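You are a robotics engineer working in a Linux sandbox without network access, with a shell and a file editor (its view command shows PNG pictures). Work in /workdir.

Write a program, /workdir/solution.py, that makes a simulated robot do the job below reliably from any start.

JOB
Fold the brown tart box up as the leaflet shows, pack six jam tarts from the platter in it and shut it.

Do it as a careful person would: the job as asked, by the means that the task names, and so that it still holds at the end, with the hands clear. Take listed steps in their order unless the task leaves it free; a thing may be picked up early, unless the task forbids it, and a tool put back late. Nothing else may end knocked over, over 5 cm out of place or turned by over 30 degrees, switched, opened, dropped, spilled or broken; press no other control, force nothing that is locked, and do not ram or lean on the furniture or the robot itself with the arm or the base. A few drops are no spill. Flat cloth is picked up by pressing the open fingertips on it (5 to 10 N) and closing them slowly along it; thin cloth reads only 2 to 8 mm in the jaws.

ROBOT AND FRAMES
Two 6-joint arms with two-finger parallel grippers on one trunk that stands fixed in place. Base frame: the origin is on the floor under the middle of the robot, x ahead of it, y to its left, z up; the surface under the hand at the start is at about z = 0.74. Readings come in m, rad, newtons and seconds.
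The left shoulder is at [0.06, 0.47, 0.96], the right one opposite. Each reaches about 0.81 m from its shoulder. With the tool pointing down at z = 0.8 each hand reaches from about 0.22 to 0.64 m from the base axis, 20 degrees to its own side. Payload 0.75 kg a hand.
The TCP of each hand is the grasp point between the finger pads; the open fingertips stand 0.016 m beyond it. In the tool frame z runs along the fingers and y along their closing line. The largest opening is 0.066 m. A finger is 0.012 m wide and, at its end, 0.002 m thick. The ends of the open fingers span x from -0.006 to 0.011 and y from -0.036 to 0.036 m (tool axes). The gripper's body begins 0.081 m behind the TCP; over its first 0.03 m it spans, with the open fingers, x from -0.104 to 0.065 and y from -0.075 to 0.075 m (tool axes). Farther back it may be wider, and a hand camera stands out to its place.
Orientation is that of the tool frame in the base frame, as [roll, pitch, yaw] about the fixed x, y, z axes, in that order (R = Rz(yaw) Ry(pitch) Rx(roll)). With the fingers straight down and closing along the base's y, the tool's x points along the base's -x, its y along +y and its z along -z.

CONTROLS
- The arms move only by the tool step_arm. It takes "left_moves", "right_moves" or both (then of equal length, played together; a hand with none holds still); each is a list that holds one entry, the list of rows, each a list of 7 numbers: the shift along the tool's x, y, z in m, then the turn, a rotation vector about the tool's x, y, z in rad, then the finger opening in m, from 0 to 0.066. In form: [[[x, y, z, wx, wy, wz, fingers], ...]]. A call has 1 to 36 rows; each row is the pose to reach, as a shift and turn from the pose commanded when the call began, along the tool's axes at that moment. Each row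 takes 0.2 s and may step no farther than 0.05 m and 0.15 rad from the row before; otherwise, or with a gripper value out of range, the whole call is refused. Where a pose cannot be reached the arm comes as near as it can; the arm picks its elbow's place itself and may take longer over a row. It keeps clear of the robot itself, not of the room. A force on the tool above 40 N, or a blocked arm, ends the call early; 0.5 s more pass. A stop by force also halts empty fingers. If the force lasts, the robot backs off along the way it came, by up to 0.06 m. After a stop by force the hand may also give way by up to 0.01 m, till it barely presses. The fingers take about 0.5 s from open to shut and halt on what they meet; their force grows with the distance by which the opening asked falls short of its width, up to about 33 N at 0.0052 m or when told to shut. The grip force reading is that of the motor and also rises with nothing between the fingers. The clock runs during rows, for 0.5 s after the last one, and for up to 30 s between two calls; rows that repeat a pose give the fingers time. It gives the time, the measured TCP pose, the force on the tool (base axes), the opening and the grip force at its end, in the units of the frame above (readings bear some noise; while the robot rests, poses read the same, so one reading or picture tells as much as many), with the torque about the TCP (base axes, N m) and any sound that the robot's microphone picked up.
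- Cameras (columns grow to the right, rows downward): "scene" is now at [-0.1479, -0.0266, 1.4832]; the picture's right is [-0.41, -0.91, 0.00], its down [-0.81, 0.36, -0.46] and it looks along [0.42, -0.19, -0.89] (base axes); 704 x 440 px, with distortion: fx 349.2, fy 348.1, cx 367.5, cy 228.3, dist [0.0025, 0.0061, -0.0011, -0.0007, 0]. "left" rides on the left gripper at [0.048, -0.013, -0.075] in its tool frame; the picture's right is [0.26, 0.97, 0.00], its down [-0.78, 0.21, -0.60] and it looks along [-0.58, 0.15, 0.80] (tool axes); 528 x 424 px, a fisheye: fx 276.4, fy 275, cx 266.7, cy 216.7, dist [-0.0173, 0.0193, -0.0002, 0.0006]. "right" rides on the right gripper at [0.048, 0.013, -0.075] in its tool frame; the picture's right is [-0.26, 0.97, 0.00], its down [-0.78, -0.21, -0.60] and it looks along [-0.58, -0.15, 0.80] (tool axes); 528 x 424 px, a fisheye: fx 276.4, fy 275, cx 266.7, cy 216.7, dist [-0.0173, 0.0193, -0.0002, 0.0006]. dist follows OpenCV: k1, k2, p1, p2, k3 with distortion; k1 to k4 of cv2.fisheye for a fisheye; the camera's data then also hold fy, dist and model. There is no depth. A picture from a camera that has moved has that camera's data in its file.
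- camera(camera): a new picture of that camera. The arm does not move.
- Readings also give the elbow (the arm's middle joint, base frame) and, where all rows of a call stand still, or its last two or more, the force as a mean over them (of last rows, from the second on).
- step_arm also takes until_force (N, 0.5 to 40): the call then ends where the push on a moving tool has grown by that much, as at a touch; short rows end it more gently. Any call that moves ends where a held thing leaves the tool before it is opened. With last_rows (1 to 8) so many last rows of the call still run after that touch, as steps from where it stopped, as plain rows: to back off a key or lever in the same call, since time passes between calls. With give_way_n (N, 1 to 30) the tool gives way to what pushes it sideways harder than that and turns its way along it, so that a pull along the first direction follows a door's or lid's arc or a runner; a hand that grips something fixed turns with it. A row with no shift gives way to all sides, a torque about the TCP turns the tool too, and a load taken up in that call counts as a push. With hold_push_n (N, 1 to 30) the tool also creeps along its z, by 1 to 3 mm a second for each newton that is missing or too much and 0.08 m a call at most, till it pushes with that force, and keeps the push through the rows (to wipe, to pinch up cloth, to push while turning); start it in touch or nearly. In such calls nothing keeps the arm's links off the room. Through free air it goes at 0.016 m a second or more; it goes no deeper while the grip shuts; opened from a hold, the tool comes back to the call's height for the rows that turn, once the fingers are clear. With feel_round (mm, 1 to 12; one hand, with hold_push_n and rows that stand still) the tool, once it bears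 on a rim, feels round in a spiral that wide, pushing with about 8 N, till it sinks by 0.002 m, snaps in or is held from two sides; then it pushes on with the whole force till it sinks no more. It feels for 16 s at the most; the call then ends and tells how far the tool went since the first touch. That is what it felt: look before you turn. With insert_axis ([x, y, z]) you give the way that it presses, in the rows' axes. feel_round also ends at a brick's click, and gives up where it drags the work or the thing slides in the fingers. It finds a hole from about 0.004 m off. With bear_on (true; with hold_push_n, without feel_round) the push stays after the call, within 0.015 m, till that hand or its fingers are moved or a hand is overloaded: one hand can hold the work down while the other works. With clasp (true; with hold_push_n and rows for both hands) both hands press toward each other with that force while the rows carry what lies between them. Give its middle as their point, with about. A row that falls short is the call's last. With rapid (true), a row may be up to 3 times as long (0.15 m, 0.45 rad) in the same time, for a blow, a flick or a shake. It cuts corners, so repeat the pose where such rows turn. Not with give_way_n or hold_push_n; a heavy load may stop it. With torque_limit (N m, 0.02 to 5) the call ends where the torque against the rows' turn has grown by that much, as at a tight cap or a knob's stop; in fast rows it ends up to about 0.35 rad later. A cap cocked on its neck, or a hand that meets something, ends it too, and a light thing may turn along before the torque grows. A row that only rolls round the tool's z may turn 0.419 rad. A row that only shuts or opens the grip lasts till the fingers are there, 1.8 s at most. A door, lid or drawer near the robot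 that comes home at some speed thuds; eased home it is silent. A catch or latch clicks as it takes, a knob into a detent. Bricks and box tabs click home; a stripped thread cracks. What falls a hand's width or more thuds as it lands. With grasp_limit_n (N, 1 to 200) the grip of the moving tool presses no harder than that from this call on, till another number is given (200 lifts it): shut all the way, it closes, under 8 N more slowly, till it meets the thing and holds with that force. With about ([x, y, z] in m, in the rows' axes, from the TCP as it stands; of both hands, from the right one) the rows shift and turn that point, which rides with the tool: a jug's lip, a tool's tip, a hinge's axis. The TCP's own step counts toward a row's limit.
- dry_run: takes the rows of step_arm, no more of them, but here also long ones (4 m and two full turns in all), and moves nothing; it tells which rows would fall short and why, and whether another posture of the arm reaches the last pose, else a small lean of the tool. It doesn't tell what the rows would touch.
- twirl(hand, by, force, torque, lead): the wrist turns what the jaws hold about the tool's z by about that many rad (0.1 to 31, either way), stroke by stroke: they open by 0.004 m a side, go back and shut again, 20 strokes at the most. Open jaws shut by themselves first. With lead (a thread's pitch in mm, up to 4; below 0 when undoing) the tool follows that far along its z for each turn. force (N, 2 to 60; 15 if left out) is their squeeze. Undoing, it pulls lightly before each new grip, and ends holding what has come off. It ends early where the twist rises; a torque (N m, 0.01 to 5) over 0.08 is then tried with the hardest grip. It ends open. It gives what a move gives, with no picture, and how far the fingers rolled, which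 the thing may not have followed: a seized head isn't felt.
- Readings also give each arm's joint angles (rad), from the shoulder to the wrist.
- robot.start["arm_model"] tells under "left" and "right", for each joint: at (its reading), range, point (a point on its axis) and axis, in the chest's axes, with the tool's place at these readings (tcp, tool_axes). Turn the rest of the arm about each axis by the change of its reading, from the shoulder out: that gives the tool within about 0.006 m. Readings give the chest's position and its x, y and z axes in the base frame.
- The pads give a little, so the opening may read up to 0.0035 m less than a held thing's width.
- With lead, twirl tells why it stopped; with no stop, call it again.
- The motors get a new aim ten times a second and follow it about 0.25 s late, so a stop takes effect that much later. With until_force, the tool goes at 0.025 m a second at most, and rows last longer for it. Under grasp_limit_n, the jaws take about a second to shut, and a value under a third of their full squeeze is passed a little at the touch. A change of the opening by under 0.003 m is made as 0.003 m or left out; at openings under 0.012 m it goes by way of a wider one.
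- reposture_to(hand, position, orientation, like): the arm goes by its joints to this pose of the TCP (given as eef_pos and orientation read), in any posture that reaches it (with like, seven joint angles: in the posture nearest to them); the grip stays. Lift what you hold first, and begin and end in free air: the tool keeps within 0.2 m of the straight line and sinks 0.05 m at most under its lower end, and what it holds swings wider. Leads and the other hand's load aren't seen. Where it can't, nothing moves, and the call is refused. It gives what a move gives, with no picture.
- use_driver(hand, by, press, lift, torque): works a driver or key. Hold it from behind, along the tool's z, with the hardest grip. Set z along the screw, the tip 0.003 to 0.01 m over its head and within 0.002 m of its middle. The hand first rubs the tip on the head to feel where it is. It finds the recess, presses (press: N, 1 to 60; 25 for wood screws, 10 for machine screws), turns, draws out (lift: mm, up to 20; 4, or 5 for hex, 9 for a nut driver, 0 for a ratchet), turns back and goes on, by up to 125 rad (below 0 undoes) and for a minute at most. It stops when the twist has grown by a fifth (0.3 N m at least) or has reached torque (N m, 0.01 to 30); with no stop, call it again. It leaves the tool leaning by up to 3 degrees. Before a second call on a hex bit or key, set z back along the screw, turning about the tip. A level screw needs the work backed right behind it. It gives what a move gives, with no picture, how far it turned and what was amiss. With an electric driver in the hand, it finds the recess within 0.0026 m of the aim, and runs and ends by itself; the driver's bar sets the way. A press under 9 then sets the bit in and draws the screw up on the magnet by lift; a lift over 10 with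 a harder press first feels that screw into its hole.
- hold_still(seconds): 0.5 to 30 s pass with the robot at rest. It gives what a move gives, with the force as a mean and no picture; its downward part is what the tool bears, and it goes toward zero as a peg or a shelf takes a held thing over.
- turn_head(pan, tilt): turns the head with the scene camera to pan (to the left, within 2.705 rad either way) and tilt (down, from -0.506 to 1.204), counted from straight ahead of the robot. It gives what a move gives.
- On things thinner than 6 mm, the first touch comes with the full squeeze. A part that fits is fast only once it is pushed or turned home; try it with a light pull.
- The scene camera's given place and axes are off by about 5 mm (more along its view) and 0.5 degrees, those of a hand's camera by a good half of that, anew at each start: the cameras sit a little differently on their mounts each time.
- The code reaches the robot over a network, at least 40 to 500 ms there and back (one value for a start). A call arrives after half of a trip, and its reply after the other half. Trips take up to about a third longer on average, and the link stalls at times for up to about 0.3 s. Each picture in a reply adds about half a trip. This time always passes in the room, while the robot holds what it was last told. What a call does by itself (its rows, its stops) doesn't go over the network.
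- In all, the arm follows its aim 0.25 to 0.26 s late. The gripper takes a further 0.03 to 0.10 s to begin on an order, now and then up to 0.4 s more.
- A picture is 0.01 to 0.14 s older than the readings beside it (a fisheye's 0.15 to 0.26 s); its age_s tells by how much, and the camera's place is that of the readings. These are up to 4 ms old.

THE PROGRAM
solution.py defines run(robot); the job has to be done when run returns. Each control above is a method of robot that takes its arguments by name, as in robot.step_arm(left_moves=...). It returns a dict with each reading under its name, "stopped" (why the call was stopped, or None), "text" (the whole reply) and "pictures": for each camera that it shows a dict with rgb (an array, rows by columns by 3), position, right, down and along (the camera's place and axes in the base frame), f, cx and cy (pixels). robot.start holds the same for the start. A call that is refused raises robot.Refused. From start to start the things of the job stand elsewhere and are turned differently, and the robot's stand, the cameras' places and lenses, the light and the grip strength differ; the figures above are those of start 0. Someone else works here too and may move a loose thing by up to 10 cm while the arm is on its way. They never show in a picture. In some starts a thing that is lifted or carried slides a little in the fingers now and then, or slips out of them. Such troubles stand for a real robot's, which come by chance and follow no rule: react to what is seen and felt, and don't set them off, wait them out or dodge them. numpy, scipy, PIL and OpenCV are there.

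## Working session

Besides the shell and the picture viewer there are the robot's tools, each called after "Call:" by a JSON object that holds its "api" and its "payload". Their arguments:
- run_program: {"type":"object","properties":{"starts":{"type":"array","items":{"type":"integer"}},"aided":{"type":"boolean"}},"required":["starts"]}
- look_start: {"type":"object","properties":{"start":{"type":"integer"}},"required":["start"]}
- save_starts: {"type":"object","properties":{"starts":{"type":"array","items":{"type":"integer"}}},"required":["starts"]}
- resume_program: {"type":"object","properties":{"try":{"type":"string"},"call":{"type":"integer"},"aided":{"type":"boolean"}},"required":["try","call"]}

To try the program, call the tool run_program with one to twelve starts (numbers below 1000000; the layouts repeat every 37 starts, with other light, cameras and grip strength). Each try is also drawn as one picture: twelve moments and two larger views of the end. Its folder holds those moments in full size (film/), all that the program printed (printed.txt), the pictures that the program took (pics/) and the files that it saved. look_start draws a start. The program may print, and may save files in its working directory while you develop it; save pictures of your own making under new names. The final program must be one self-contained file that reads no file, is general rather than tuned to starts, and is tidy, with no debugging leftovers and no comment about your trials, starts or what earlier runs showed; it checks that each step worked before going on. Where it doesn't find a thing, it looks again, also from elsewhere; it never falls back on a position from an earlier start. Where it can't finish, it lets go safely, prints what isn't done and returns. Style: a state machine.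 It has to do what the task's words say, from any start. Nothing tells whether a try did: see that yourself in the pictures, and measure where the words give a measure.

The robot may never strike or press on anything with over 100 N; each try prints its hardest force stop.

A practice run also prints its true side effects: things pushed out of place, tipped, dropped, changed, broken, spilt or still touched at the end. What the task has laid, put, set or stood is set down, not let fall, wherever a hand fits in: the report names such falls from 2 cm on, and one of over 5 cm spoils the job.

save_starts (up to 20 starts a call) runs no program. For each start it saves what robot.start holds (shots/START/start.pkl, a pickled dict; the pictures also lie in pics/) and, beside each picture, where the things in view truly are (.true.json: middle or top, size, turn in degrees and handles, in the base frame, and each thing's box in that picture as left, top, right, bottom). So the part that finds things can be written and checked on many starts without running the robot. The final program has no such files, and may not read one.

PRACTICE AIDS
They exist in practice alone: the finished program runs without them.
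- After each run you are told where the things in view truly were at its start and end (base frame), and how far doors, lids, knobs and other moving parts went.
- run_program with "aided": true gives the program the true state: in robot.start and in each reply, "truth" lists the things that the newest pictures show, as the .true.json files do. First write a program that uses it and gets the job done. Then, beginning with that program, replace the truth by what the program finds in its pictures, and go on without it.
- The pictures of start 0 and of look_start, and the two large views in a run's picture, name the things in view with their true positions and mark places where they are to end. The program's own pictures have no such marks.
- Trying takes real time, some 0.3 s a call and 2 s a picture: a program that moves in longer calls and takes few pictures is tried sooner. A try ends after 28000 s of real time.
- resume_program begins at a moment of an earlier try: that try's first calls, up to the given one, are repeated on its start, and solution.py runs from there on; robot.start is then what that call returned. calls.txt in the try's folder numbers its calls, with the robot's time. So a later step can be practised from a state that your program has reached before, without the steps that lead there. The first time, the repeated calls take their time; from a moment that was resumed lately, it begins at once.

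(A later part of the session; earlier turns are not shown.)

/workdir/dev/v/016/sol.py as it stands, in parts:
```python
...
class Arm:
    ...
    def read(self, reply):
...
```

```bash
cd /workdir; cat src/f_motion.py; cat lg.sh
```

```text
# ---------------------------------------------------------------- moving the arms

OPEN = 0.066
NARROWEST = 0.005                           # a smaller opening is asked as none, as the jaws leave out small steps
TIP = 0.016                                 # the fingertips beyond the TCP
SAG = np.array([0, 0.145, 0.13, 0.65, 0.5, 0]) * DEG            # per N m of weight
GIVE = np.array([0.6, 0.145, 0.13, 0.65, 0.5, 2.5]) * DEG       # per N m of load
PLAY = np.array([0.3, 0.22, 0.28, 0.13, 0.12, 0.28]) * DEG      # half the dead band of friction
PLAY_BY_LOAD = np.array([0, 0.065, 0.05, 0, 0, 0]) * DEG
MOST_ROWS = 36


class Trouble(Exception):
    """A step didn't work."""


class Slip(Trouble):
    """Fingertips slid off what they pressed on."""


def follow(hand, q, poses):
    """The joints for poses in a row, from a posture on; None where one is out of reach."""
    result = []
    for position, axes in poses:
        q = inverse(hand, position, axes, q)
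        if joint_margin(q) < 0:
            return None
        result.append(q)
    return result


def line(start, end, step=0.03, turn=0.1):
    """Poses along a straight line between two poses, without the first."""
    (p0, r0), (p1, r1) = start, end
    spin = rotvec(r0.T @ r1)
    count = max(1, int(np.ceil(max(np.linalg.norm(p1 - p0) / step, np.linalg.norm(spin) / turn) - 1e-6)))
    return [(p0 + (p1 - p0) * k / count, r0 @ rot(spin * k / count)) for k in range(1, count + 1)]


def swing(hand, start, end):
    """Joints along a straight line between two postures, without the first."""
    poses = [forward(hand, start + (end - start) * t) for t in np.linspace(0, 1, 13)]
    pace = max(max(np.linalg.norm(b[0] - a[0]) / 0.042, np.linalg.norm(rotvec(a[1].T @ b[1])) / 0.13)
               for a, b in zip(poses, poses[1:]))
    count = max(1, int(np.ceil(max(12 * pace, abs(end - start).max() / 0.2))))
    return [start + (end - start) * k / count for k in range(1, count + 1)]


class Arm:
    """What is known of one arm: readings, the pose it aims at, and the command that gets it there."""

    def __init__(self, hand, estimate, reply):
        self.hand, self.estimate = hand, estimate
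        self.read(reply)
        self.grip = OPEN
        self.slack = np.zeros(6)        # where the joints stand in their dead bands
        self.bias = np.zeros(6)         # what the model of sag and friction misses here
        self.aim = self.joints.copy()
        self.command = self.joints - SAG * gravity_torque(hand, self.joints)

    def read(self, reply):
        hand = self.hand
        self.tool_reading = (np.array(reply[hand + "_eef_pos"]),
                             Rotation.from_euler("xyz", reply[hand + "_orientation"]).as_matrix())
        rough = np.delete(reply[hand + "_joint angles"], 2)
        fine = inverse(hand, *self.tool_reading, rough)
        self.joints = fine if abs(fine - rough).max() < 0.005 else rough
        self.force = np.array(reply.get(hand + "_mean force", reply[hand + "_ft_force"]))
        self.torque = np.array(reply[hand + "_torque"])
        self.width = reply[hand + "_grip_width"]
        self.squeeze = reply[hand + "_gripper_force"]

    @property
    def true_joints(self):
        return self.estimate.true_joints(self.hand, self.joints)

    @property
    def pose(self):
        """Where the TCP truly is."""
        return forward(self.hand, self.true_joints)

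    @property
    def aimed_joints(self):
        return self.estimate.true_joints(self.hand, self.aim)

    @property
    def aimed_pose(self):
        return forward(self.hand, self.aimed_joints)

    def restart(self):
        """After a stop the robot takes the place it has got to as its command."""
        self.aim, self.slack = self.joints.copy(), np.zeros(6)
        self.command = self.joints - SAG * gravity_torque(self.hand, self.joints) + self.bias

    def commands(self, path):
        """Commands, with sag and friction made up for, for a list of (true joints, opening, push)."""
        result, last = [], self.command
        for q, grip, push in path:
            aim = self.estimate.reading_for(self.hand, q)
            load = gravity_torque(self.hand, aim)
            band = PLAY + PLAY_BY_LOAD * abs(load)
            if np.isscalar(push) and push:
                self.slack *= 0.7
            else:
                self.slack = np.clip(self.slack + 8 * (aim - self.aim), -band, band)
            self.bias *= np.exp(-abs(aim - self.aim).max() / 0.8)
            self.aim, self.grip = aim, self.grip if grip is None else float(min(grip, OPEN)) * (grip > NARROWEST)
            tcp, tool, points, joint_axes = chain(self.hand, q)
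            effort = cross(joint_axes, tcp + TIP * tool[:, 2] - points) @ (-push * EZ if np.isscalar(push) else push)
            command = aim - SAG * load + GIVE * effort + self.slack + self.bias
            (p0, r0), (p1, r1) = forward(self.hand, last), forward(self.hand, command)
            count = int(max(np.linalg.norm(p1 - p0) / 0.046, np.linalg.norm(rotvec(r0.T @ r1)) / 0.14)) + 1
            result += [(last + (command - last) * k / count, self.grip) for k in range(1, count + 1)]
            last = command
        return result

    def correct(self):
        """Learns from how far the joints are off their aims; only for an arm that touches nothing."""
        error = self.aim - self.joints
        band = PLAY + PLAY_BY_LOAD * abs(gravity_torque(self.hand, self.aim))
        off = abs(error) > np.array([0.05, 0.05, 0.07, 0.15, 0.12, 0.25]) * DEG
        onward = self.slack * np.sign(error) > 0.8 * band
        self.bias = np.clip(self.bias + off * error * np.where(onward, 1.0, 0.5), -1.5 * DEG, 1.5 * DEG)
        self.slack = np.where(off, np.sign(error) * band, self.slack)

    def rows(self, commands):
        position, axes = forward(self.hand, self.command)
        result = []
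        for q, grip in commands:
            p, r = forward(self.hand, q)
            result.append([*map(float, axes.T @ (p - position)), *map(float, rotvec(axes.T @ r)), grip])
        self.command = commands[-1][0]
        return [result]


class Rig:
    """The robot: both arms, the cameras and the estimate that they feed."""

    def __init__(self, robot):
        self.robot = robot
        self.estimate = Estimate()
        self.arms = {hand: Arm(hand, self.estimate, robot.start) for hand in HANDS}
        self.heard = ""
        self.stops = 0
        table, card = bench_palette(Picture("scene", robot.start["pictures"]["scene"]))
        tables = {camera: bench_palette(Picture(camera, data))[0] for camera, data in robot.start["pictures"].items()}
        self.palettes = {camera: (own, own + card - table) for camera, own in tables.items()}

    def take(self, reply):
        for arm in self.arms.values():
            arm.read(reply)
        self.heard += reply["text"]
        return reply

    def play(self, paths, rest=0, **options):
        """Plays paths of one or both hands together.  Returns why the robot stopped, if it did."""
        paths = {hand: self.arms[hand].commands(path + path[-1:] * rest) for hand, path in paths.items()}
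        length = max(len(path) for path in paths.values())
        paths = {hand: path + path[-1:] * (length - len(path)) for hand, path in paths.items()}
        first = 0
        while first < length:
            count = self.rows_that_fit(paths, first, length)
            moves = {hand + "_moves": self.arms[hand].rows(path[first:first + count])
                     for hand, path in paths.items()}
            reply = self.take(self.robot.step_arm(**moves, **options))
            if reply["stopped"] or "out of reach" in reply["text"]:
                self.stops += 1
                for hand in HANDS if reply["stopped"] else paths:
                    self.arms[hand].restart()
                return reply["stopped"] or "out of reach"
            first += count
        return None

    @staticmethod
    def rows_that_fit(paths, first, length):
        count = min(MOST_ROWS, length - first)
        for hand, path in paths.items():
            start = forward(hand, path[first][0])[1]
            for k in range(count):
                if np.linalg.norm(rotvec(start.T @ forward(hand, path[first + k][0])[1])) > 2.5:
                    count = k
                    break
        return count

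    def settle(self, hand, within=0.8 * MM, tries=4):
        """Brings a free hand to its aim."""
        arm = self.arms[hand]
        for _ in range(tries):
            if np.linalg.norm(arm.pose[0] - arm.aimed_pose[0]) < within:
                return
            arm.correct()
            if self.play({hand: [(arm.aimed_joints, None, 0)]}, rest=1):
                return

    def reposture(self, hand, q):
        """Goes to a posture by the joints, which also makes the command known exactly."""
        arm = self.arms[hand]
        arm.bias[:] = 0
        command = arm.commands([(q, None, 0)])[-1][0]
        position, axes = forward(hand, command)
        self.take(self.robot.reposture_to(
            hand=hand, position=position.tolist(), like=np.insert(command, 2, 0).tolist(),
            orientation=Rotation.from_matrix(axes).as_euler("xyz").tolist()))
        arm.command = command

    def picture(self, camera):
        data = self.robot.camera(camera=camera)["pictures"][camera]
        if camera == "scene":
            picture = Picture(camera, data)
        else:
            arm = self.arms[camera]
            picture = Picture(camera, data, arm.joints, arm.tool_reading)
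        picture.sort_colours(self.palettes[camera])
        self.estimate.place_camera(picture)
        return picture

    def turn_head(self, toward):
        """Turns the scene camera to a spot on the table."""
        pan = float(np.arctan2(toward[1], toward[0] + 0.15))
        tilt = float(np.arctan2(0.74, np.hypot(toward[1], toward[0] + 0.15)))
        self.take(self.robot.turn_head(pan=pan, tilt=min(tilt, 1.2)))

#!/bin/bash
# lg.sh RUNGLOB [from-pattern] : compact log
for d in runs/$1; do echo "#### $d"; awk -v p="${2:-.}" '$0~p{f=1} f' $d/log.txt | sed -E 's/ +/ /g; s/\[ /[/g; s/\. / /g; s/\.\]/]/g; s/ miss//' | cut -c1-${W:-200} | grep -v "${X:-@@@}" | head -${N:-200}; done
```

```bash
cd /workdir; cat src/h_holds.py; sed -n 1,301p src/o_machine.py
```

```text
# ---------------------------------------------------------------- holds
# A hold is a place of the hand in the box's frame: in mm and degrees, with z counted from the table.

PIN = 32            # the push that pins the card to the table; friction in the joints takes about 12 N of it
FIRM = 200          # the hardest grip
REACH = 0.597       # from the shoulder to the wrist
BASE = table_frame((0, 0, 0))


def sind(angle):
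    return np.sin(angle * DEG)


def cosd(angle):
    return np.cos(angle * DEG)


def heading(angle):
    return np.array([cosd(angle), sind(angle)])


def steps(start, end, size):
    """Even steps from one value to another, without the first."""
    return np.linspace(start, end, max(1, int(np.ceil(abs(end - start) / size - 1e-9))) + 1)[1:]


def blend(start, end, count):
    """Even steps from one row of values to another, both included."""
    return np.linspace(np.array(start, float), np.array(end, float), count + 1)


class Hold:
    def __init__(self, point, along, closing, width, finger=0, grip=None, push=0):
        """`point` is the end of the pad ahead (1) or behind (-1) along `closing`, or the middle (0).

        `grip` is the opening asked for, if not `width`; `push` is a force, or just its downward part."""
        self.axes = tool_axes(np.asarray(along, float), np.asarray(closing, float))
        self.middle = np.asarray(point, float) - finger * width / 2 * self.axes[:, 1]
        self.width = width
        self.grip = width if grip is None else grip
        self.push = push

    def pose(self, frame, turned):
        axes = frame[1] @ self.axes * [turned, turned, 1]
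        return frame[0] + frame[1] @ self.middle * MM - axes @ TIP_CENTRE, axes

    def but(self, **changes):
        hold = copy.copy(self)
        vars(hold).update(changes)
        return hold

    def moved(self, shift):
        return self.but(middle=self.middle + shift)

    def drawn_back(self, distance):
        return self.moved(-distance * self.axes[:, 2]).but(push=0)

    def opened(self, width):
        return self.but(width=width, grip=width, push=0)

    def swung(self, pivot, axis, angle):
        turn = rot(axis * angle * DEG)
        return self.but(axes=turn @ self.axes, middle=pivot + turn @ (self.middle - pivot))


class Seam:
    """The upright plane across a crease that lies on the table: u runs outward from the crease."""

    def __init__(self, x, y, out, length=0.0):
        self.origin, self.out, self.length = np.array([x, y, 0.0]), np.asarray(out, float), length

    def point(self, u, z):
        return self.origin + u * self.out + z * EZ

    def toward(self, angle):
        return cosd(angle) * self.out + sind(angle) * EZ

    def hold(self, u, z, lean, width, **options):
        """The inner fingertip at (u, z), with the hand leaning inward."""
        return Hold(self.point(u, z), self.toward(lean - 90), self.toward(lean), width, -1, **options)

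    def on_flap(self, angle, radius, crease=None, **options):
        """The fingers shut on the faces of the flap, with their ends at a radius from the crease."""
        crease = self.point(0, 1.5) if crease is None else crease
        return Hold(crease + radius * self.toward(angle), -self.toward(angle), self.toward(angle - 90), 3,
                    grip=0, **options)


def on_panel(name, angles, point, along, **options):
    """The fingers shut on the faces of a panel; the point and their direction are given as it lies flat."""
    r, t = panel_poses((np.zeros(3), np.eye(3)), angles)[name]
    return Hold(r @ point + t / MM, r @ along, r @ EZ, 3, grip=0, **options)


def side_hold(s, angle, y, lean, radius, **options):
    """The fingers shut on a side wall from above, the wrist leaning toward the front."""
    return on_panel(SIDES[s] + " side", {SIDES[s] + " side": angle}, (s * (SIDE_X + radius), y, 0),
                    (-s * cosd(lean), -sind(lean), 0), **options)


def leaning(out, side):
    """Axes for fingers that close along y, with the wrist leaning out over the front and toward the near side."""
    turn = rot(-out * DEG * EX)
    return -(cosd(side) * turn @ EZ - sind(side) * EX), turn @ EY


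class Reach:
    """The holds that outline a piece of work for one hand, and the ways round that the hand may take."""

    def __init__(self, hand, holds, ways=(1, -1)):
        self.hand, self.holds, self.ways = hand, holds, ways

    def posture(self, frame, blocks, other=None, near=None, spare=0.0, gap=0.004):
        """The way round and the posture in which the hand gets through best: (score, turned, joints) or None."""
        hand, best = self.hand, None
        for turned in self.ways:
            corners = [hold.pose(frame, turned) for hold in self.holds]
            if max(np.linalg.norm(p - WRIST_TO_TCP * r[:, 2] - shoulder(hand)) for p, r in corners) > REACH - spare:
                continue
            poses, widths = corners[:1], [self.holds[0].width * MM]
            for a, b, hold in zip(corners, corners[1:], self.holds[1:]):
                poses += line(a, b, 0.06, 0.18)
                widths += [hold.width * MM] * (len(poses) - len(widths))
            path = follow(hand, inverse(hand, *poses[0]), poses)
            if path is None or np.array(path)[:, 4].min() < 0.18 + 4 * spare:
                continue
            slack, room = min(map(joint_margin, path)), clearance(hand, path, widths, blocks, other).min()
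            if slack > 0.04 + 4 * spare and room > gap + spare:
                score = min(slack, 0.3) + 10 * min(room, 0.035) - 0.1 * abs(np.array(path)[:, 3]).max()
                score -= 0 if near is None else 0.04 * abs(path[0] - near).max()
                if best is None or score > best[0]:
                    best = (score, turned, path[0])
        return best


class Choice:
    """Ways to do one piece of work, the best first; each is a row of arguments for `reach_for`."""

    def __init__(self, reach_for, ways):
        self.ways, self.reaches = ways, [reach_for(*way) for way in ways]

    def posture(self, *arguments, **options):
        return next(filter(None, (reach.posture(*arguments, **options) for reach in self.reaches)), None)

    def pick(self, scene):
        """The way to take where the box stands now, and its reach."""
        options = list(zip(self.ways, self.reaches))
        return next((option for spare in (0.004, 0) for option in options
                     if option[1].posture(scene.frame, scene.obstacles, spare=spare)), options[0])


class Work:
    """One hand at one piece of work."""

    def __init__(self, scene, reach, frame=None, blocks=None):
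        self.scene, self.rig, self.hand = scene, scene.rig, reach.hand
        self.arm = self.rig.arms[self.hand]
        self.frame = scene.frame if frame is None else frame
        blocks = scene.obstacles if blocks is None else blocks
        other = scene.other_arm(self.hand)
        best = (reach.posture(self.frame, blocks, other, self.arm.aimed_joints)
                or reach.posture(self.frame, blocks, other, self.arm.aimed_joints, gap=-0.004))
        if best is None:
            raise Trouble(f"the {self.hand} hand can't work there")
        _, self.turned, self.posture = best
        self.last = reach.holds[0]

    @property
    def width(self):
        return self.arm.width / MM

    def fingertip(self, finger=0):
        """Where the end of a pad truly is."""
        position, axes = self.arm.pose
        tip = position + axes @ (TIP_CENTRE + finger * self.turned * self.arm.width / 2 * EY)
        return (tip - self.frame[0]) @ self.frame[1] / MM

    def approach(self, hold, look=True):
        """Travels to a hold in free air, and looks at the box from there."""
        goal = inverse(self.hand, *hold.pose(self.frame, self.turned), self.posture)
        self.scene.travel(self.hand, goal, hold.grip * MM)
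        self.last = hold
        if look:
            self.look()

    def look(self, spread=2 * MM):
        self.scene.look(self.hand, spread)
        frame = self.scene.frame
        if np.linalg.norm(frame[0] - self.frame[0]) + 0.2 * np.linalg.norm(frame[1][0] - self.frame[1][0]) > 0.04:
            raise Trouble("the box isn't where it was")
        self.frame = frame

    def reaches(self, hold):
        return follow(self.hand, self.arm.aimed_joints, [hold.pose(self.frame, self.turned)]) is not None

    def path(self, holds, step):
        poses, extras, last = [], [], self.arm.aimed_pose
        for hold in holds:
            poses += line(last, hold.pose(self.frame, self.turned), step, 0.12)
            push = hold.push if np.isscalar(hold.push) else self.frame[1] @ hold.push
            extras += [(hold.grip * MM, push)] * (len(poses) - len(extras))
            last = poses[-1]
        joints = follow(self.hand, self.arm.aimed_joints, poses)
        if joints is None:
            raise Trouble(f"the {self.hand} hand can't reach its work")
        return [(q, *extra) for q, extra in zip(joints, extras)]

    def do(self, holds, squeeze=FIRM, rest=1, step=0.025):
        """Goes through the holds.  Returns False if it stopped because a held thing left the fingers."""
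        stopped = self.rig.play({self.hand: self.path(holds, step)}, rest, grasp_limit_n=squeeze)
        self.last = holds[-1]
        if stopped and "left the tool" not in stopped:
            raise Trouble(f"the {self.hand} hand was stopped ({stopped})")
        return not stopped

    def carry(self, holds, squeeze=FIRM, rest=1, step=0.025):
        """Goes through holds in which the fingers have to keep what they hold."""
        if not self.do(holds, squeeze, rest, step):
            raise Trouble(f"the {self.hand} hand lost its hold")

    def arrive(self, hold):
        """Goes to a hold that touches nothing, exactly."""
        self.do([hold])
        self.rig.settle(self.hand)

    def clamp(self, holds):
        """Goes through holds in which the fingers shut, and waits for them.  Returns whether they hold a panel."""
        self.do(holds, rest=2)
        if self.width > 4:
            self.do(holds[-1:] * 3)
        return 0.8 < self.width < 6.5

    def take_card(self, hold):
        """Shuts the fingers on a panel that stands between them."""
        if not self.clamp([hold.but(push=0)] * 3):
            raise Trouble(f"the {self.hand} hand missed the card")

    def let_go(self, width=24, distance=70):
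        hold = self.last.opened(width)
        ease = [self.last.but(push=self.last.push / 2), self.last.but(push=0)] if np.any(self.last.push) else []
        self.do(ease + [hold] * 3 + [hold.drawn_back(distance)], rest=2)

    def lift_off(self, distance=80):
        """Takes the push off fingertips that press on something, and draws them back."""
        self.do([self.last.but(push=self.last.push / 2), self.last.moved(4 * EZ).but(push=0),
                 self.last.moved(4 * EZ).drawn_back(distance)], rest=2)
# ---------------------------------------------------------------- the job, as a state machine
# Each state looks at how far the job has got, does one piece of work and names the state that comes next.

CORNERS = ((-1, -1), (1, -1), (-1, 1), (1, 1))          # a side wall, and the end from which it is raised
ONE_SIDE = {corner: Stage(side_reaches(*corner)) for corner in CORNERS}
OTHER_SIDE = {corner: Stage(side_reaches(*corner) + EAR_REACHES, (0.425, -0.21, -6), 0.06) for corner in CORNERS}
EARS = Stage(EAR_REACHES, (0.425, -0.21, -6), 0.08)
TIPPING = Stage([PIN_CREASE, FRONT_CREASE], (0.425, -0.21, -2), 0.08)
CURL = Stage([curl_reach()], (0.425, -0.275, -3), 0.025)
FRONT = Stage(front_reaches() + [back_crease_reach()], (0.41, -0.19, -10), 0.012, lid_rises=True)
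LID = Stage(LID_REACHES, (0.405, -0.155, 0), 0.025, lid_rises=True)
PACK = Stage(pack_reaches(), (0.385, -0.14, -3), 0.035, lid_rises=True)


def survey(scene):
    """Finds the flat blank, the platter and the leaflet."""
    for hand in HANDS:
        scene.rig.reposture(hand, PARK[hand])
    blank = (0, None, None)
    for gaze in GAZES:
        scene.rig.turn_head(gaze)
        picture = scene.rig.picture("scene")
        scene.see_things(picture)
        blank = max(blank, find_blank(picture), key=lambda found: found[0])
        if blank[0] > 0.55 and scene.platter:
            scene.rig.turn_head(GAZES[0])
            scene.estimate.put_box((*blank[1], blank[2]), 12 * MM)
            scene.look()
            scene.bench_from = np.minimum(scene.bench_from, box_points(scene.estimate.poses()).min(0)[:2] - 0.035)
            return learn_right_arm
    raise Trouble("the blank or the platter can't be found")


def low_sides(scene):
    """The side walls that have yet to be raised; less will do once an ear that is folded in hinders the work."""
    return [s for s in SIDES if scene.angles[SIDES[s] + " side"]
            < (48 if max(scene.angles[ear_name(s, end)] for end in (1, -1)) > 40 else 66)]


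def next_corner(scene):
    """The corner at which work on a side wall has been begun, or else the one that is best to reach; its stage."""
    def way(corner):
        place = stages[corner].choose(scene, ONE_SIDE[corner].reaches)
        folded = scene.angles[ear_name(*corner)] > 40
        return 1.0 if place is None else apart(place, scene.estimate.place) + 0.2 * (corner[1] > 0) + 0.5 * folded

    low = low_sides(scene)
    stages = {corner: (OTHER_SIDE if len(low) == 1 else ONE_SIDE)[corner] for corner in CORNERS if corner[0] in low}
    corner = next((corner for corner in stages if stages[corner] is scene.stage), None) or min(stages, key=way)
    return corner, stages[corner]


def learn_right_arm(scene):
    """Looks at the blank with the right hand's camera: from wherever it reaches, then from close by."""
    way = scene.in_box_frame(shoulder("right")) * (1, 1, 0)
    views = [((0, -60, 0) + unit(way) * max(np.linalg.norm(way) - 440, back) + height * EZ, (0, -60, 0), turn)
             for back, height, turn in ((20, 290, 0), (90, 220, 40), (130, 250, -30))]
    used = calibrate(scene, "right", views)
    if used:
        scene.park("right")
        scene.see_things(scene.rig.picture("scene"))
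        next_corner(scene)[1].make_room(scene)
    if used + calibrate(scene, "right", VIEWS["right"]) < 4:
        raise Trouble("the right hand's camera doesn't show the blank")
    return raise_sides


def raise_sides(scene):
    if not low_sides(scene):
        return fold_ears
    (s, end), stage = next_corner(scene)
    side, ear = scene.angles[SIDES[s] + " side"], scene.angles[ear_name(s, end)]
    if side < 29:
        kind = "wall" if side >= 9 else "lever" if ear >= 11 else "ear"
        stage.make_room(scene, pinch_reach(s, end, kind))
        pinch_up(scene, s, end, kind)
    else:
        stage.make_room(scene, crease_reach(s, end))
        crease_side(scene, s, end)
    return raise_sides


def fold_ears(scene):
    if any(scene.angles[SIDES[s] + " side"] < 58 for s in low_sides(scene)):
        return raise_sides
    for s, end in ((-1, -1), (-1, 1), (1, 1), (1, -1)):
        if scene.angles[ear_name(s, end)] < 54:
            EARS.make_room(scene, sweep_reach(s, end))
            sweep_ear(scene, s, end)
            return fold_ears
    return learn_left_arm


def learn_left_arm(scene):
    scene.park("right")
    scene.see_things(scene.rig.picture("scene"))
    EARS.make_room(scene, PIN_FRONT)
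    scene.park("right")
    if calibrate(scene, "left", VIEWS["left"]) < 2:
        raise Trouble("the left hand's camera doesn't show the box")
    return square_back_ears


def square_back_ears(scene):
    for s in SIDES:
        ear = scene.angles[ear_name(s, -1)]
        if ear < 84:
            EARS.make_room(scene, squeeze_reach(s), PIN_FRONT)
            hold_box_down(scene, PIN_FRONT.pick(scene)[1])
            squeeze_ear(scene, s, 165 if ear < 76 else 170)
            return square_back_ears
    scene.park("left")
    return break_creases


def break_creases(scene):
    angles = scene.angles
    if min(angles[ear_name(s, 1)] for s in SIDES) < 45:
        return fold_ears
    if angles["inner"] < 40 and angles["front"] < 13:
        TIPPING.make_room(scene)
        break_front_crease(scene)
    elif angles["inner"] < 40:
        CURL.make_room(scene)
        curl_inner_wall(scene)
    elif angles["back"] < 15:
        FRONT.make_room(scene, back_crease_reach())
        break_back_crease(scene)
    else:
        return close_front
    return break_creases


def close_front(scene):
    FRONT.make_room(scene, *front_reaches())
    scene.clamp = roll_front_wall(scene)
    return latch_front


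def latch_front(scene):
    if not latch_front_wall(scene, scene.clamp):
        raise Trouble("the front wall's tabs didn't click home")
    scene.expect({"front": (89, 12), "top": (85, 2), "inner": (94, 2), "far side": (89, 5), "near side": (89, 5)})
    scene.look("right", 4 * MM)
    return check_front


def review_front(scene):
    """Sees how the front wall stands after the hands have had to let go of it."""
    scene.park(*HANDS)
    scene.expect({"front": (66, 14), "top": (45, 20), "inner": (85, 14), "far side": (78, 7), "near side": (78, 7),
                  "far front ear": (75, 8), "near front ear": (75, 8)})
    scene.look()
    return check_front


def check_front(scene):
    """With the hands off it, the front wall stays upright only if its tabs are in their slots."""
    if scene.angles["front"] < 80:
        return break_creases
    square = dict.fromkeys(("front", "far side", "near side", "far front ear", "near front ear"), (89.2, 0.5))
    scene.expect({**square, "top": (85, 2), "inner": (94, 2)})
    return fold_lid


def fold_lid(scene):
    angles = scene.angles
    raised = angles["back"] + angles["lid"] > 12
    flat = [s for s in SIDES if angles[SIDES[s] + " wing"] < 42]
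    slanted = [s for s in SIDES if angles[SIDES[s] + " wing"] < 86]
    if not slanted and angles["flap"] > 40 and raised:
        return pack_tarts
    loose_flap = {"flap": (-12, 8)} if angles["flap"] < 20 else {}
    if flat and raised:
        holds, results = wing_twist(flat[0]), {SIDES[flat[0]] + " wing": (56, 12), "back": (angles["back"], 4),
                                               "lid": (-3, 3), **loose_flap}
    elif angles["flap"] <= 40 and raised:
        holds, results = flap_fold, {"flap": (51, 10), "back": (16, 6), "lid": (-2, 3)}
    elif slanted and not flat and angles["flap"] > 40:
        s = slanted[0]
        LID.make_room(scene, brace_reach(), hem_reach(s))
        hold_box_down(scene, brace_reach())
        hem_wing(scene, s, (171 if s > 0 else 175) + 4 * (angles[SIDES[s] + " wing"] > 75))
        return fold_lid
    else:
        holds, results = lid_lift, {"back": (21, 7), "lid": (-2, 3), "far wing": (angles["far wing"], 3)}
    reach = held_reach(holds(angles))
    LID.make_room(scene, brace_reach(), reach)
    hold_box_down(scene, brace_reach())
    fold_by_grip(scene, holds, results)
    return fold_lid


def count_tarts(scene):
    find_all_tarts(scene)
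    if len(scene.tarts) < 6:
        raise Trouble("not all six tarts can be found")
    return shut_lid if all(packed(scene, spot) for spot in scene.tarts) else place_tart


def pack_tarts(scene):
    scene.let_box_go()
    PACK.make_room(scene, *shut_reaches())
    return count_tarts


def place_tart(scene):
    if all(packed(scene, spot) for spot in scene.tarts):
        return count_tarts
    move_tart(scene, next_move(scene))
    return place_tart


def shut_lid(scene):
    PACK.make_room(scene, *shut_reaches(), brace_reach(CLEAR_OF_FLAP))
    hold_box_down(scene, brace_reach(CLEAR_OF_FLAP))
    left, right = swing_lid_over(scene)
    if not tuck_flap(left):
        raise Trouble("the flap doesn't go in")
    press_lid_home(left)
    right.do([backstop(15), backstop(15).drawn_back(100)], rest=2)
    return check_lid


def check_lid(scene):
    """With the hands clear, sees whether the lid stays shut; if not, which step has to be done again."""
    scene.park(*HANDS)
    if lid_stands_open(scene):
        if scene.angles["lid"] > 10:
            scene.expect({"back": (49, 8), "lid": (49, 8), "flap": (40, 18)})
        scene.look(spread=10 * MM)
        square = all(scene.angles[SIDES[s] + " wing"] > 86 for s in SIDES)
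        return count_tarts if square and scene.angles["flap"] > 35 else fold_lid
    scene.expect({"back": (88, 2), "lid": (87, 6), "flap": (90, 3)})
    scene.look(spread=8 * MM)
    work = Work(scene, lid_press_reach())
    work.approach(work.last)
    if scene.angles["back"] + scene.angles["lid"] > 174:
        scene.park("left")
        return None
    press_lid_again(work)
    return check_lid


# For each state: what isn't done if it fails, how often it may run, and the state to go on with after trouble.
STATES_OF_JOB = {
    survey: ("the things are not found", 2, survey),
    learn_right_arm: ("the box is not folded", 3, learn_right_arm),
    raise_sides: ("the side walls are not up", 26, raise_sides),
    fold_ears: ("the ears are not folded in", 14, fold_ears),
    learn_left_arm: ("the box is only partly folded", 5, learn_left_arm),
    square_back_ears: ("the back ears are not square", 10, square_back_ears),
    break_creases: ("the front wall is not up", 22, break_creases),
    close_front: ("the front wall is not latched", 9, break_creases),
    latch_front: ("the front wall is not latched", 4, review_front),
    review_front: ("the front wall may not be latched", 6, review_front),
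    check_front: ("the front wall may not be latched", 5, review_front),
    fold_lid: ("the lid's wings and flap are not folded", 18, fold_lid),
    pack_tarts: ("the tarts are not packed", 3, pack_tarts),
    count_tarts: ("the tarts are not all packed", 12, count_tarts),
    place_tart: ("the tarts are not all packed", 34, count_tarts),
    shut_lid: ("the lid is not shut", 4, check_lid),
    check_lid: ("the lid may not be quite shut", 7, check_lid),
}


class Job:
    def __init__(self, robot):
        self.scene, self.state = Scene(robot), survey
        self.runs = dict.fromkeys(STATES_OF_JOB, 0)

    def step(self):
        """Runs the present state; after trouble the hands let go and the box is looked at afresh."""
        undone, most, fallback = STATES_OF_JOB[self.state]
        self.runs[self.state] += 1
        if self.runs[self.state] > most:
            print(f"Giving up: {undone}, and nothing after that is done.")
            self.state = None
            return self.attempt(self.scene.withdraw, lambda: self.scene.park(*HANDS))
        try:
            self.state = self.state(self.scene)
        except (Trouble, self.scene.rig.robot.Refused) as trouble:
            print(f"Trying again, as {trouble}.")
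            self.state = fallback
            self.attempt(self.scene.withdraw)
            if fallback is not survey:
                self.scene.estimate.doubt_folds()
                self.attempt(lambda: self.scene.look(spread=10 * MM))

    def attempt(self, *actions):
        for action in actions:
            try:
                action()
            except (Trouble, self.scene.rig.robot.Refused) as trouble:
                print(f"Going on, though {trouble}.")


def run(robot):
    job = Job(robot)
    while job.state:
        job.step()
```

```bash
cd /workdir; N=70 W=260 ./lg.sh "155_start37" "== raise"
```

```text
#### runs/155_start37
 29 37.9 == raise_sides
 29 37.9 > pinch_up 1 1 ear
 32 43.1 fit sr [76 98] at [297 -302.9 -0 ] err [-8 -4.9 -1 ] 
 32 43.1 fit sr [76 98] at [297 -302.9 -0 ] err [-8 -4.9 -1 ] 
 32 43.1 fit sr [76 98] at [297 -302.9 -0 ] err [-8 -4.9 -1 ] 
 33 45.8 do r pinch_up 1863 [-0.2 -0.5 -1.5] w 66.0/66 sq 0 F [-2 -2 1]
 38 52.6 do r pinch_up 1865 [-0 -0.1 -0.7] w 62.3/54 sq 3 F [2 2 18]
 39 54.9 do r pinch_up 1868 [-0.2 0.6 -0.2] w 60.6/51 sq 4 F [1 1 18]
 40 56.7 do r pinch_up 1871 [0.2 2.9 0.4] w 57.2/49 sq 3 F [0 2 17]
 41 58.2 do r pinch_up 1875 [-2 0.8 -0.1] w 56.0/48 sq 5 F [-1 2 9]
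 42 60.2 do r pinch_up 1877 [-1.6 0.3 0.3] w 65.9/66 sq 0 F [-0 -0 -2]
 44 60.2 fit sr [79 87] at [298.3 -307.1 1 ] err [-7.7 -4.1 -1 ] ffe18/19
 44 60.2 fit sr [79 87] at [298.3 -307.1 1 ] err [-7.7 -4.1 -1 ] ffe18/19
 44 60.2 fit sr [79 87] at [298.3 -307.1 1 ] err [-7.7 -4.1 -1 ] ffe18/19
 44 60.2 == raise_sides
 44 60.2 > pinch_up 1 1 lever
 47 65.5 fit sr [76 100] at [297.8 -307.5 0.9] err [-8.2 -4.5 -1.1] ffe18/19
 47 65.5 fit sr [76 100] at [297.9 -307.5 0.9] err [-8.1 -4.5 -1.1] ffe18/19
 47 65.5 fit sr [76 100] at [297.8 -307.5 0.9] err [-8.2 -4.5 -1.1] ffe18/19
 48 68.2 do r pinch_up 1863 [-1 -0.1 -0.4] w 58.8/59 sq 0 F [-3 -1 1]
 51 72.8 do r pinch_up 1865 [-0.5 -1.6 -0.6] w 54.2/46 sq 8 F [0 -1 19]
 52 75.6 do r pinch_up 1868 [-2.5 -1.5 -1.7] w 43.8/43 sq 0 F [-6 -2 24]
 53 77.2 do r pinch_up 1871 [-1.3 -0.6 -2.1] w 32.0/32 sq 0 F [-5 -3 21]
 54 78.6 do r pinch_up 1875 [-4.7 -0.9 -1.3] w 23.2/23 sq 0 F [-4 -2 15]
 55 80.7 do r pinch_up 1877 [1.9 -0.6 1 ] w 44.4/44 sq 0 F [-0 0 -2]
 57 80.7 fit sr [77 100] at [298.6 -307.3 0.8] err [-7.4 -5.3 -1.2] ffe17/18
 57 80.7 fit sr [77 100] at [298.6 -307.3 0.8] err [-7.4 -5.3 -1.2] ffe17/18
 57 80.7 fit sr [77 100] at [298.6 -307.2 0.8] err [-7.4 -5.2 -1.2] ffe17/18
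 57 80.7 == raise_sides
 57 80.7 > pinch_up 1 1 lever
 60 84.3 fit sr [76 100] at [298.2 -307.1 0.8] err [-7.8 -5.1 -1.2] ffe17/18
 60 84.3 fit sr [77 100] at [298.2 -307.1 0.8] err [-7.8 -5.1 -1.2] ffe17/18
 60 84.3 fit sr [76 100] at [298.2 -307.1 0.8] err [-7.8 -5.1 -1.2] ffe17/18
 61 87.0 do r pinch_up 1863 [0.1 -0.5 0.4] w 58.4/59 sq 0 F [-2 -1 2]
 62 89.6 do r pinch_up 1865 [-0.1 -0.5 -0.5] w 53.0/46 sq 8 F [2 0 19]
 63 91.8 do r pinch_up 1868 [-1.6 -0.5 -1.4] w 42.3/42 sq 0 F [-3 0 20]
 64 93.5 do r pinch_up 1871 [-1.4 0.7 -2.7] w 29.1/30 sq 0 F [-2 -2 18]
 65 94.9 do r pinch_up 1875 [-3.7 -0.1 -1 ] w 21.3/20 sq 0 F [-3 -1 12]
 66 96.9 do r pinch_up 1877 [-0.7 -0.7 -0.8] w 41.3/41 sq 0 F [-1 -0 -2]
 68 96.9 fit sr [77 98] at [298.1 -307.2 0.9] err [-6.9 -5.2 -1.1] ffe18/18
 68 96.9 fit sr [77 98] at [298.1 -307.2 0.9] err [-6.9 -5.2 -1.1] ffe18/18
 68 96.9 fit sr [77 98] at [298.1 -307.2 0.9] err [-6.9 -5.2 -1.1] ffe18/18
 68 96.9 == raise_sides
 68 96.9 > pinch_up 1 1 lever
 71 100.7 fit sr [76 100] at [297.7 -307.3 0.9] err [-7.3 -5.3 -1.1] ffe18/18
 71 100.7 fit sr [76 100] at [297.7 -307.3 0.9] err [-7.3 -5.3 -1.1] ffe18/18
 71 100.7 fit sr [76 100] at [297.7 -307.3 0.9] err [-7.3 -5.3 -1.1] ffe18/18
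 72 103.4 do r pinch_up 1863 [0.1 -1 -0.4] w 58.2/59 sq 0 F [-3 -2 1]
 77 110.2 do r pinch_up 1865 [-0.8 0.4 -0.4] w 54.0/46 sq 9 F [3 1 17]
 78 112.9 do r pinch_up 1868 [-2.7 0 -1.6] w 41.8/43 sq 0 F [-2 2 18]
 79 114.5 do r pinch_up 1871 [-2.1 0.8 -2 ] w 28.6/30 sq 0 F [-1 1 16]
 80 116.0 do r pinch_up 1875 [-4.3 0.4 -1.1] w 19.6/20 sq 0 F [-2 -1 13]
 81 118.0 do r pinch_up 1877 [0.7 -0.4 -1 ] w 40.4/41 sq 0 F [-1 0 -2]
 83 118.0 fit sr [77 100] at [297.5 -307.5 0.9] err [-7.5 -4.5 -1.1] ffe17/17
 83 118.0 fit sr [76 100] at [297.5 -307.5 0.9] err [-7.5 -4.5 -1.1] ffe17/17
 83 118.0 fit sr [76 100] at [297.5 -307.5 0.9] err [-7.5 -4.5 -1.1] ffe17/17
 83 118.0 == raise_sides
 83 118.0 > pinch_up 1 1 lever
 86 121.6 fit sr [77 98] at [297 -307.3 0.9] err [-8 -4.3 -1.1] ffe17/17
 86 121.6 fit sr [77 98] at [297 -307.3 0.9] err [-8 -4.3 -1.1] ffe17/17
 86 121.6 fit sr [77 98] at [297 -307.3 0.9] err [-8 -4.3 -1.1] ffe17/17
 87 124.3 do r pinch_up 1863 [0.4 -1.6 -0.4] w 58.4/59 sq 0 F [-3 -2 2]
 89 128.0 do r pinch_up 1865 [-0.6 0.9 -0.1] w 53.5/46 sq 9 F [0 0 17]
 90 130.7 do r pinch_up 1868 [-1.6 0.1 -1.4] w 41.6/42 sq 0 F [-2 -1 17]
 91 132.3 do r pinch_up 1871 [-0.2 1 -1.8] w 29.8/30 sq 0 F [-1 0 18]
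 92 133.7 do r pinch_up 1875 [-4.4 0.5 -1.1] w 20.7/21 sq 0 F [-3 -1 14]
 93 135.8 do r pinch_up 1877 [-0 0 -0.2] w 42.1/42 sq 0 F [-1 0 -2]
 95 135.8 fit sr [76 98] at [295.7 -308 1.2] err [-7.3 -5 -0.8] fs2/3 ffe16/18
 95 135.8 fit sr [76 98] at [295.7 -308 1.2] err [-7.3 -5 -0.8] fs2/3 ffe16/18
 95 135.8 fit sr [76 98] at [295.7 -308 1.2] err [-7.3 -5 -0.8] fs2/3 ffe16/18
```

```bash
cd /workdir; cat > t/pst.py <<'EOF'
import re,glob,sys
rows=[]
for d in sorted(glob.glob('/workdir/runs/1[45]*_start*')):
    try: L=open(d+'/log.txt').read().splitlines()
    except: continue
    cur=None; last={}
    out=[]
    for l in L:
        m=re.search(r'> (pinch_up|crease_side) (\S+) (\S+) ?(\S*)',l)
        if 'fit' in l and 'err' in l:
            last={k:(int(a),int(b)) for k,a,b in re.findall(r'\b([a-z]+)(-?\d+)/(-?\d+)',l)}
            if cur is not None: cur['after']=last
        if m:
            cur=dict(f=m.group(1),s=int(m.group(2)),e=int(m.group(3)),k=m.group(4),before=last,after=last,w=[])
            out.append(cur)
        elif '==' in l: cur=None
        elif cur is not None and ' do r' in l:
            mm=re.search(r' w\s+([\d.]+)/',l)
            if mm: cur['w'].append(float(mm.group(1)))
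    s=''
    for c in out:
        n='f' if c['s']>0 else 'n'
        en=n+('f' if c['e']>0 else 'b')+'e'
        s+=f" {n}{'F' if c['e']>0 else 'B'}{(c['k'] or 'C')[0]}:{c['after'].get(n+'s',(0,0))[1]}/{c['after'].get(en,(0,0))[1]}"
    if s: print(d.split('/')[-1],s)
EOF
python t/pst.py | tail -62
```

```text
Traceback (most recent call last):
  File "/workdir/t/pst.py", line 14, in <module>
    cur=dict(f=m.group(1),s=int(m.group(2)),e=int(m.group(3)),k=m.group(4),before=last,after=last,w=[])
                                              ~~~^^^^^^^^^^^^
ValueError: invalid literal for int() with base 10: 'ear'
```

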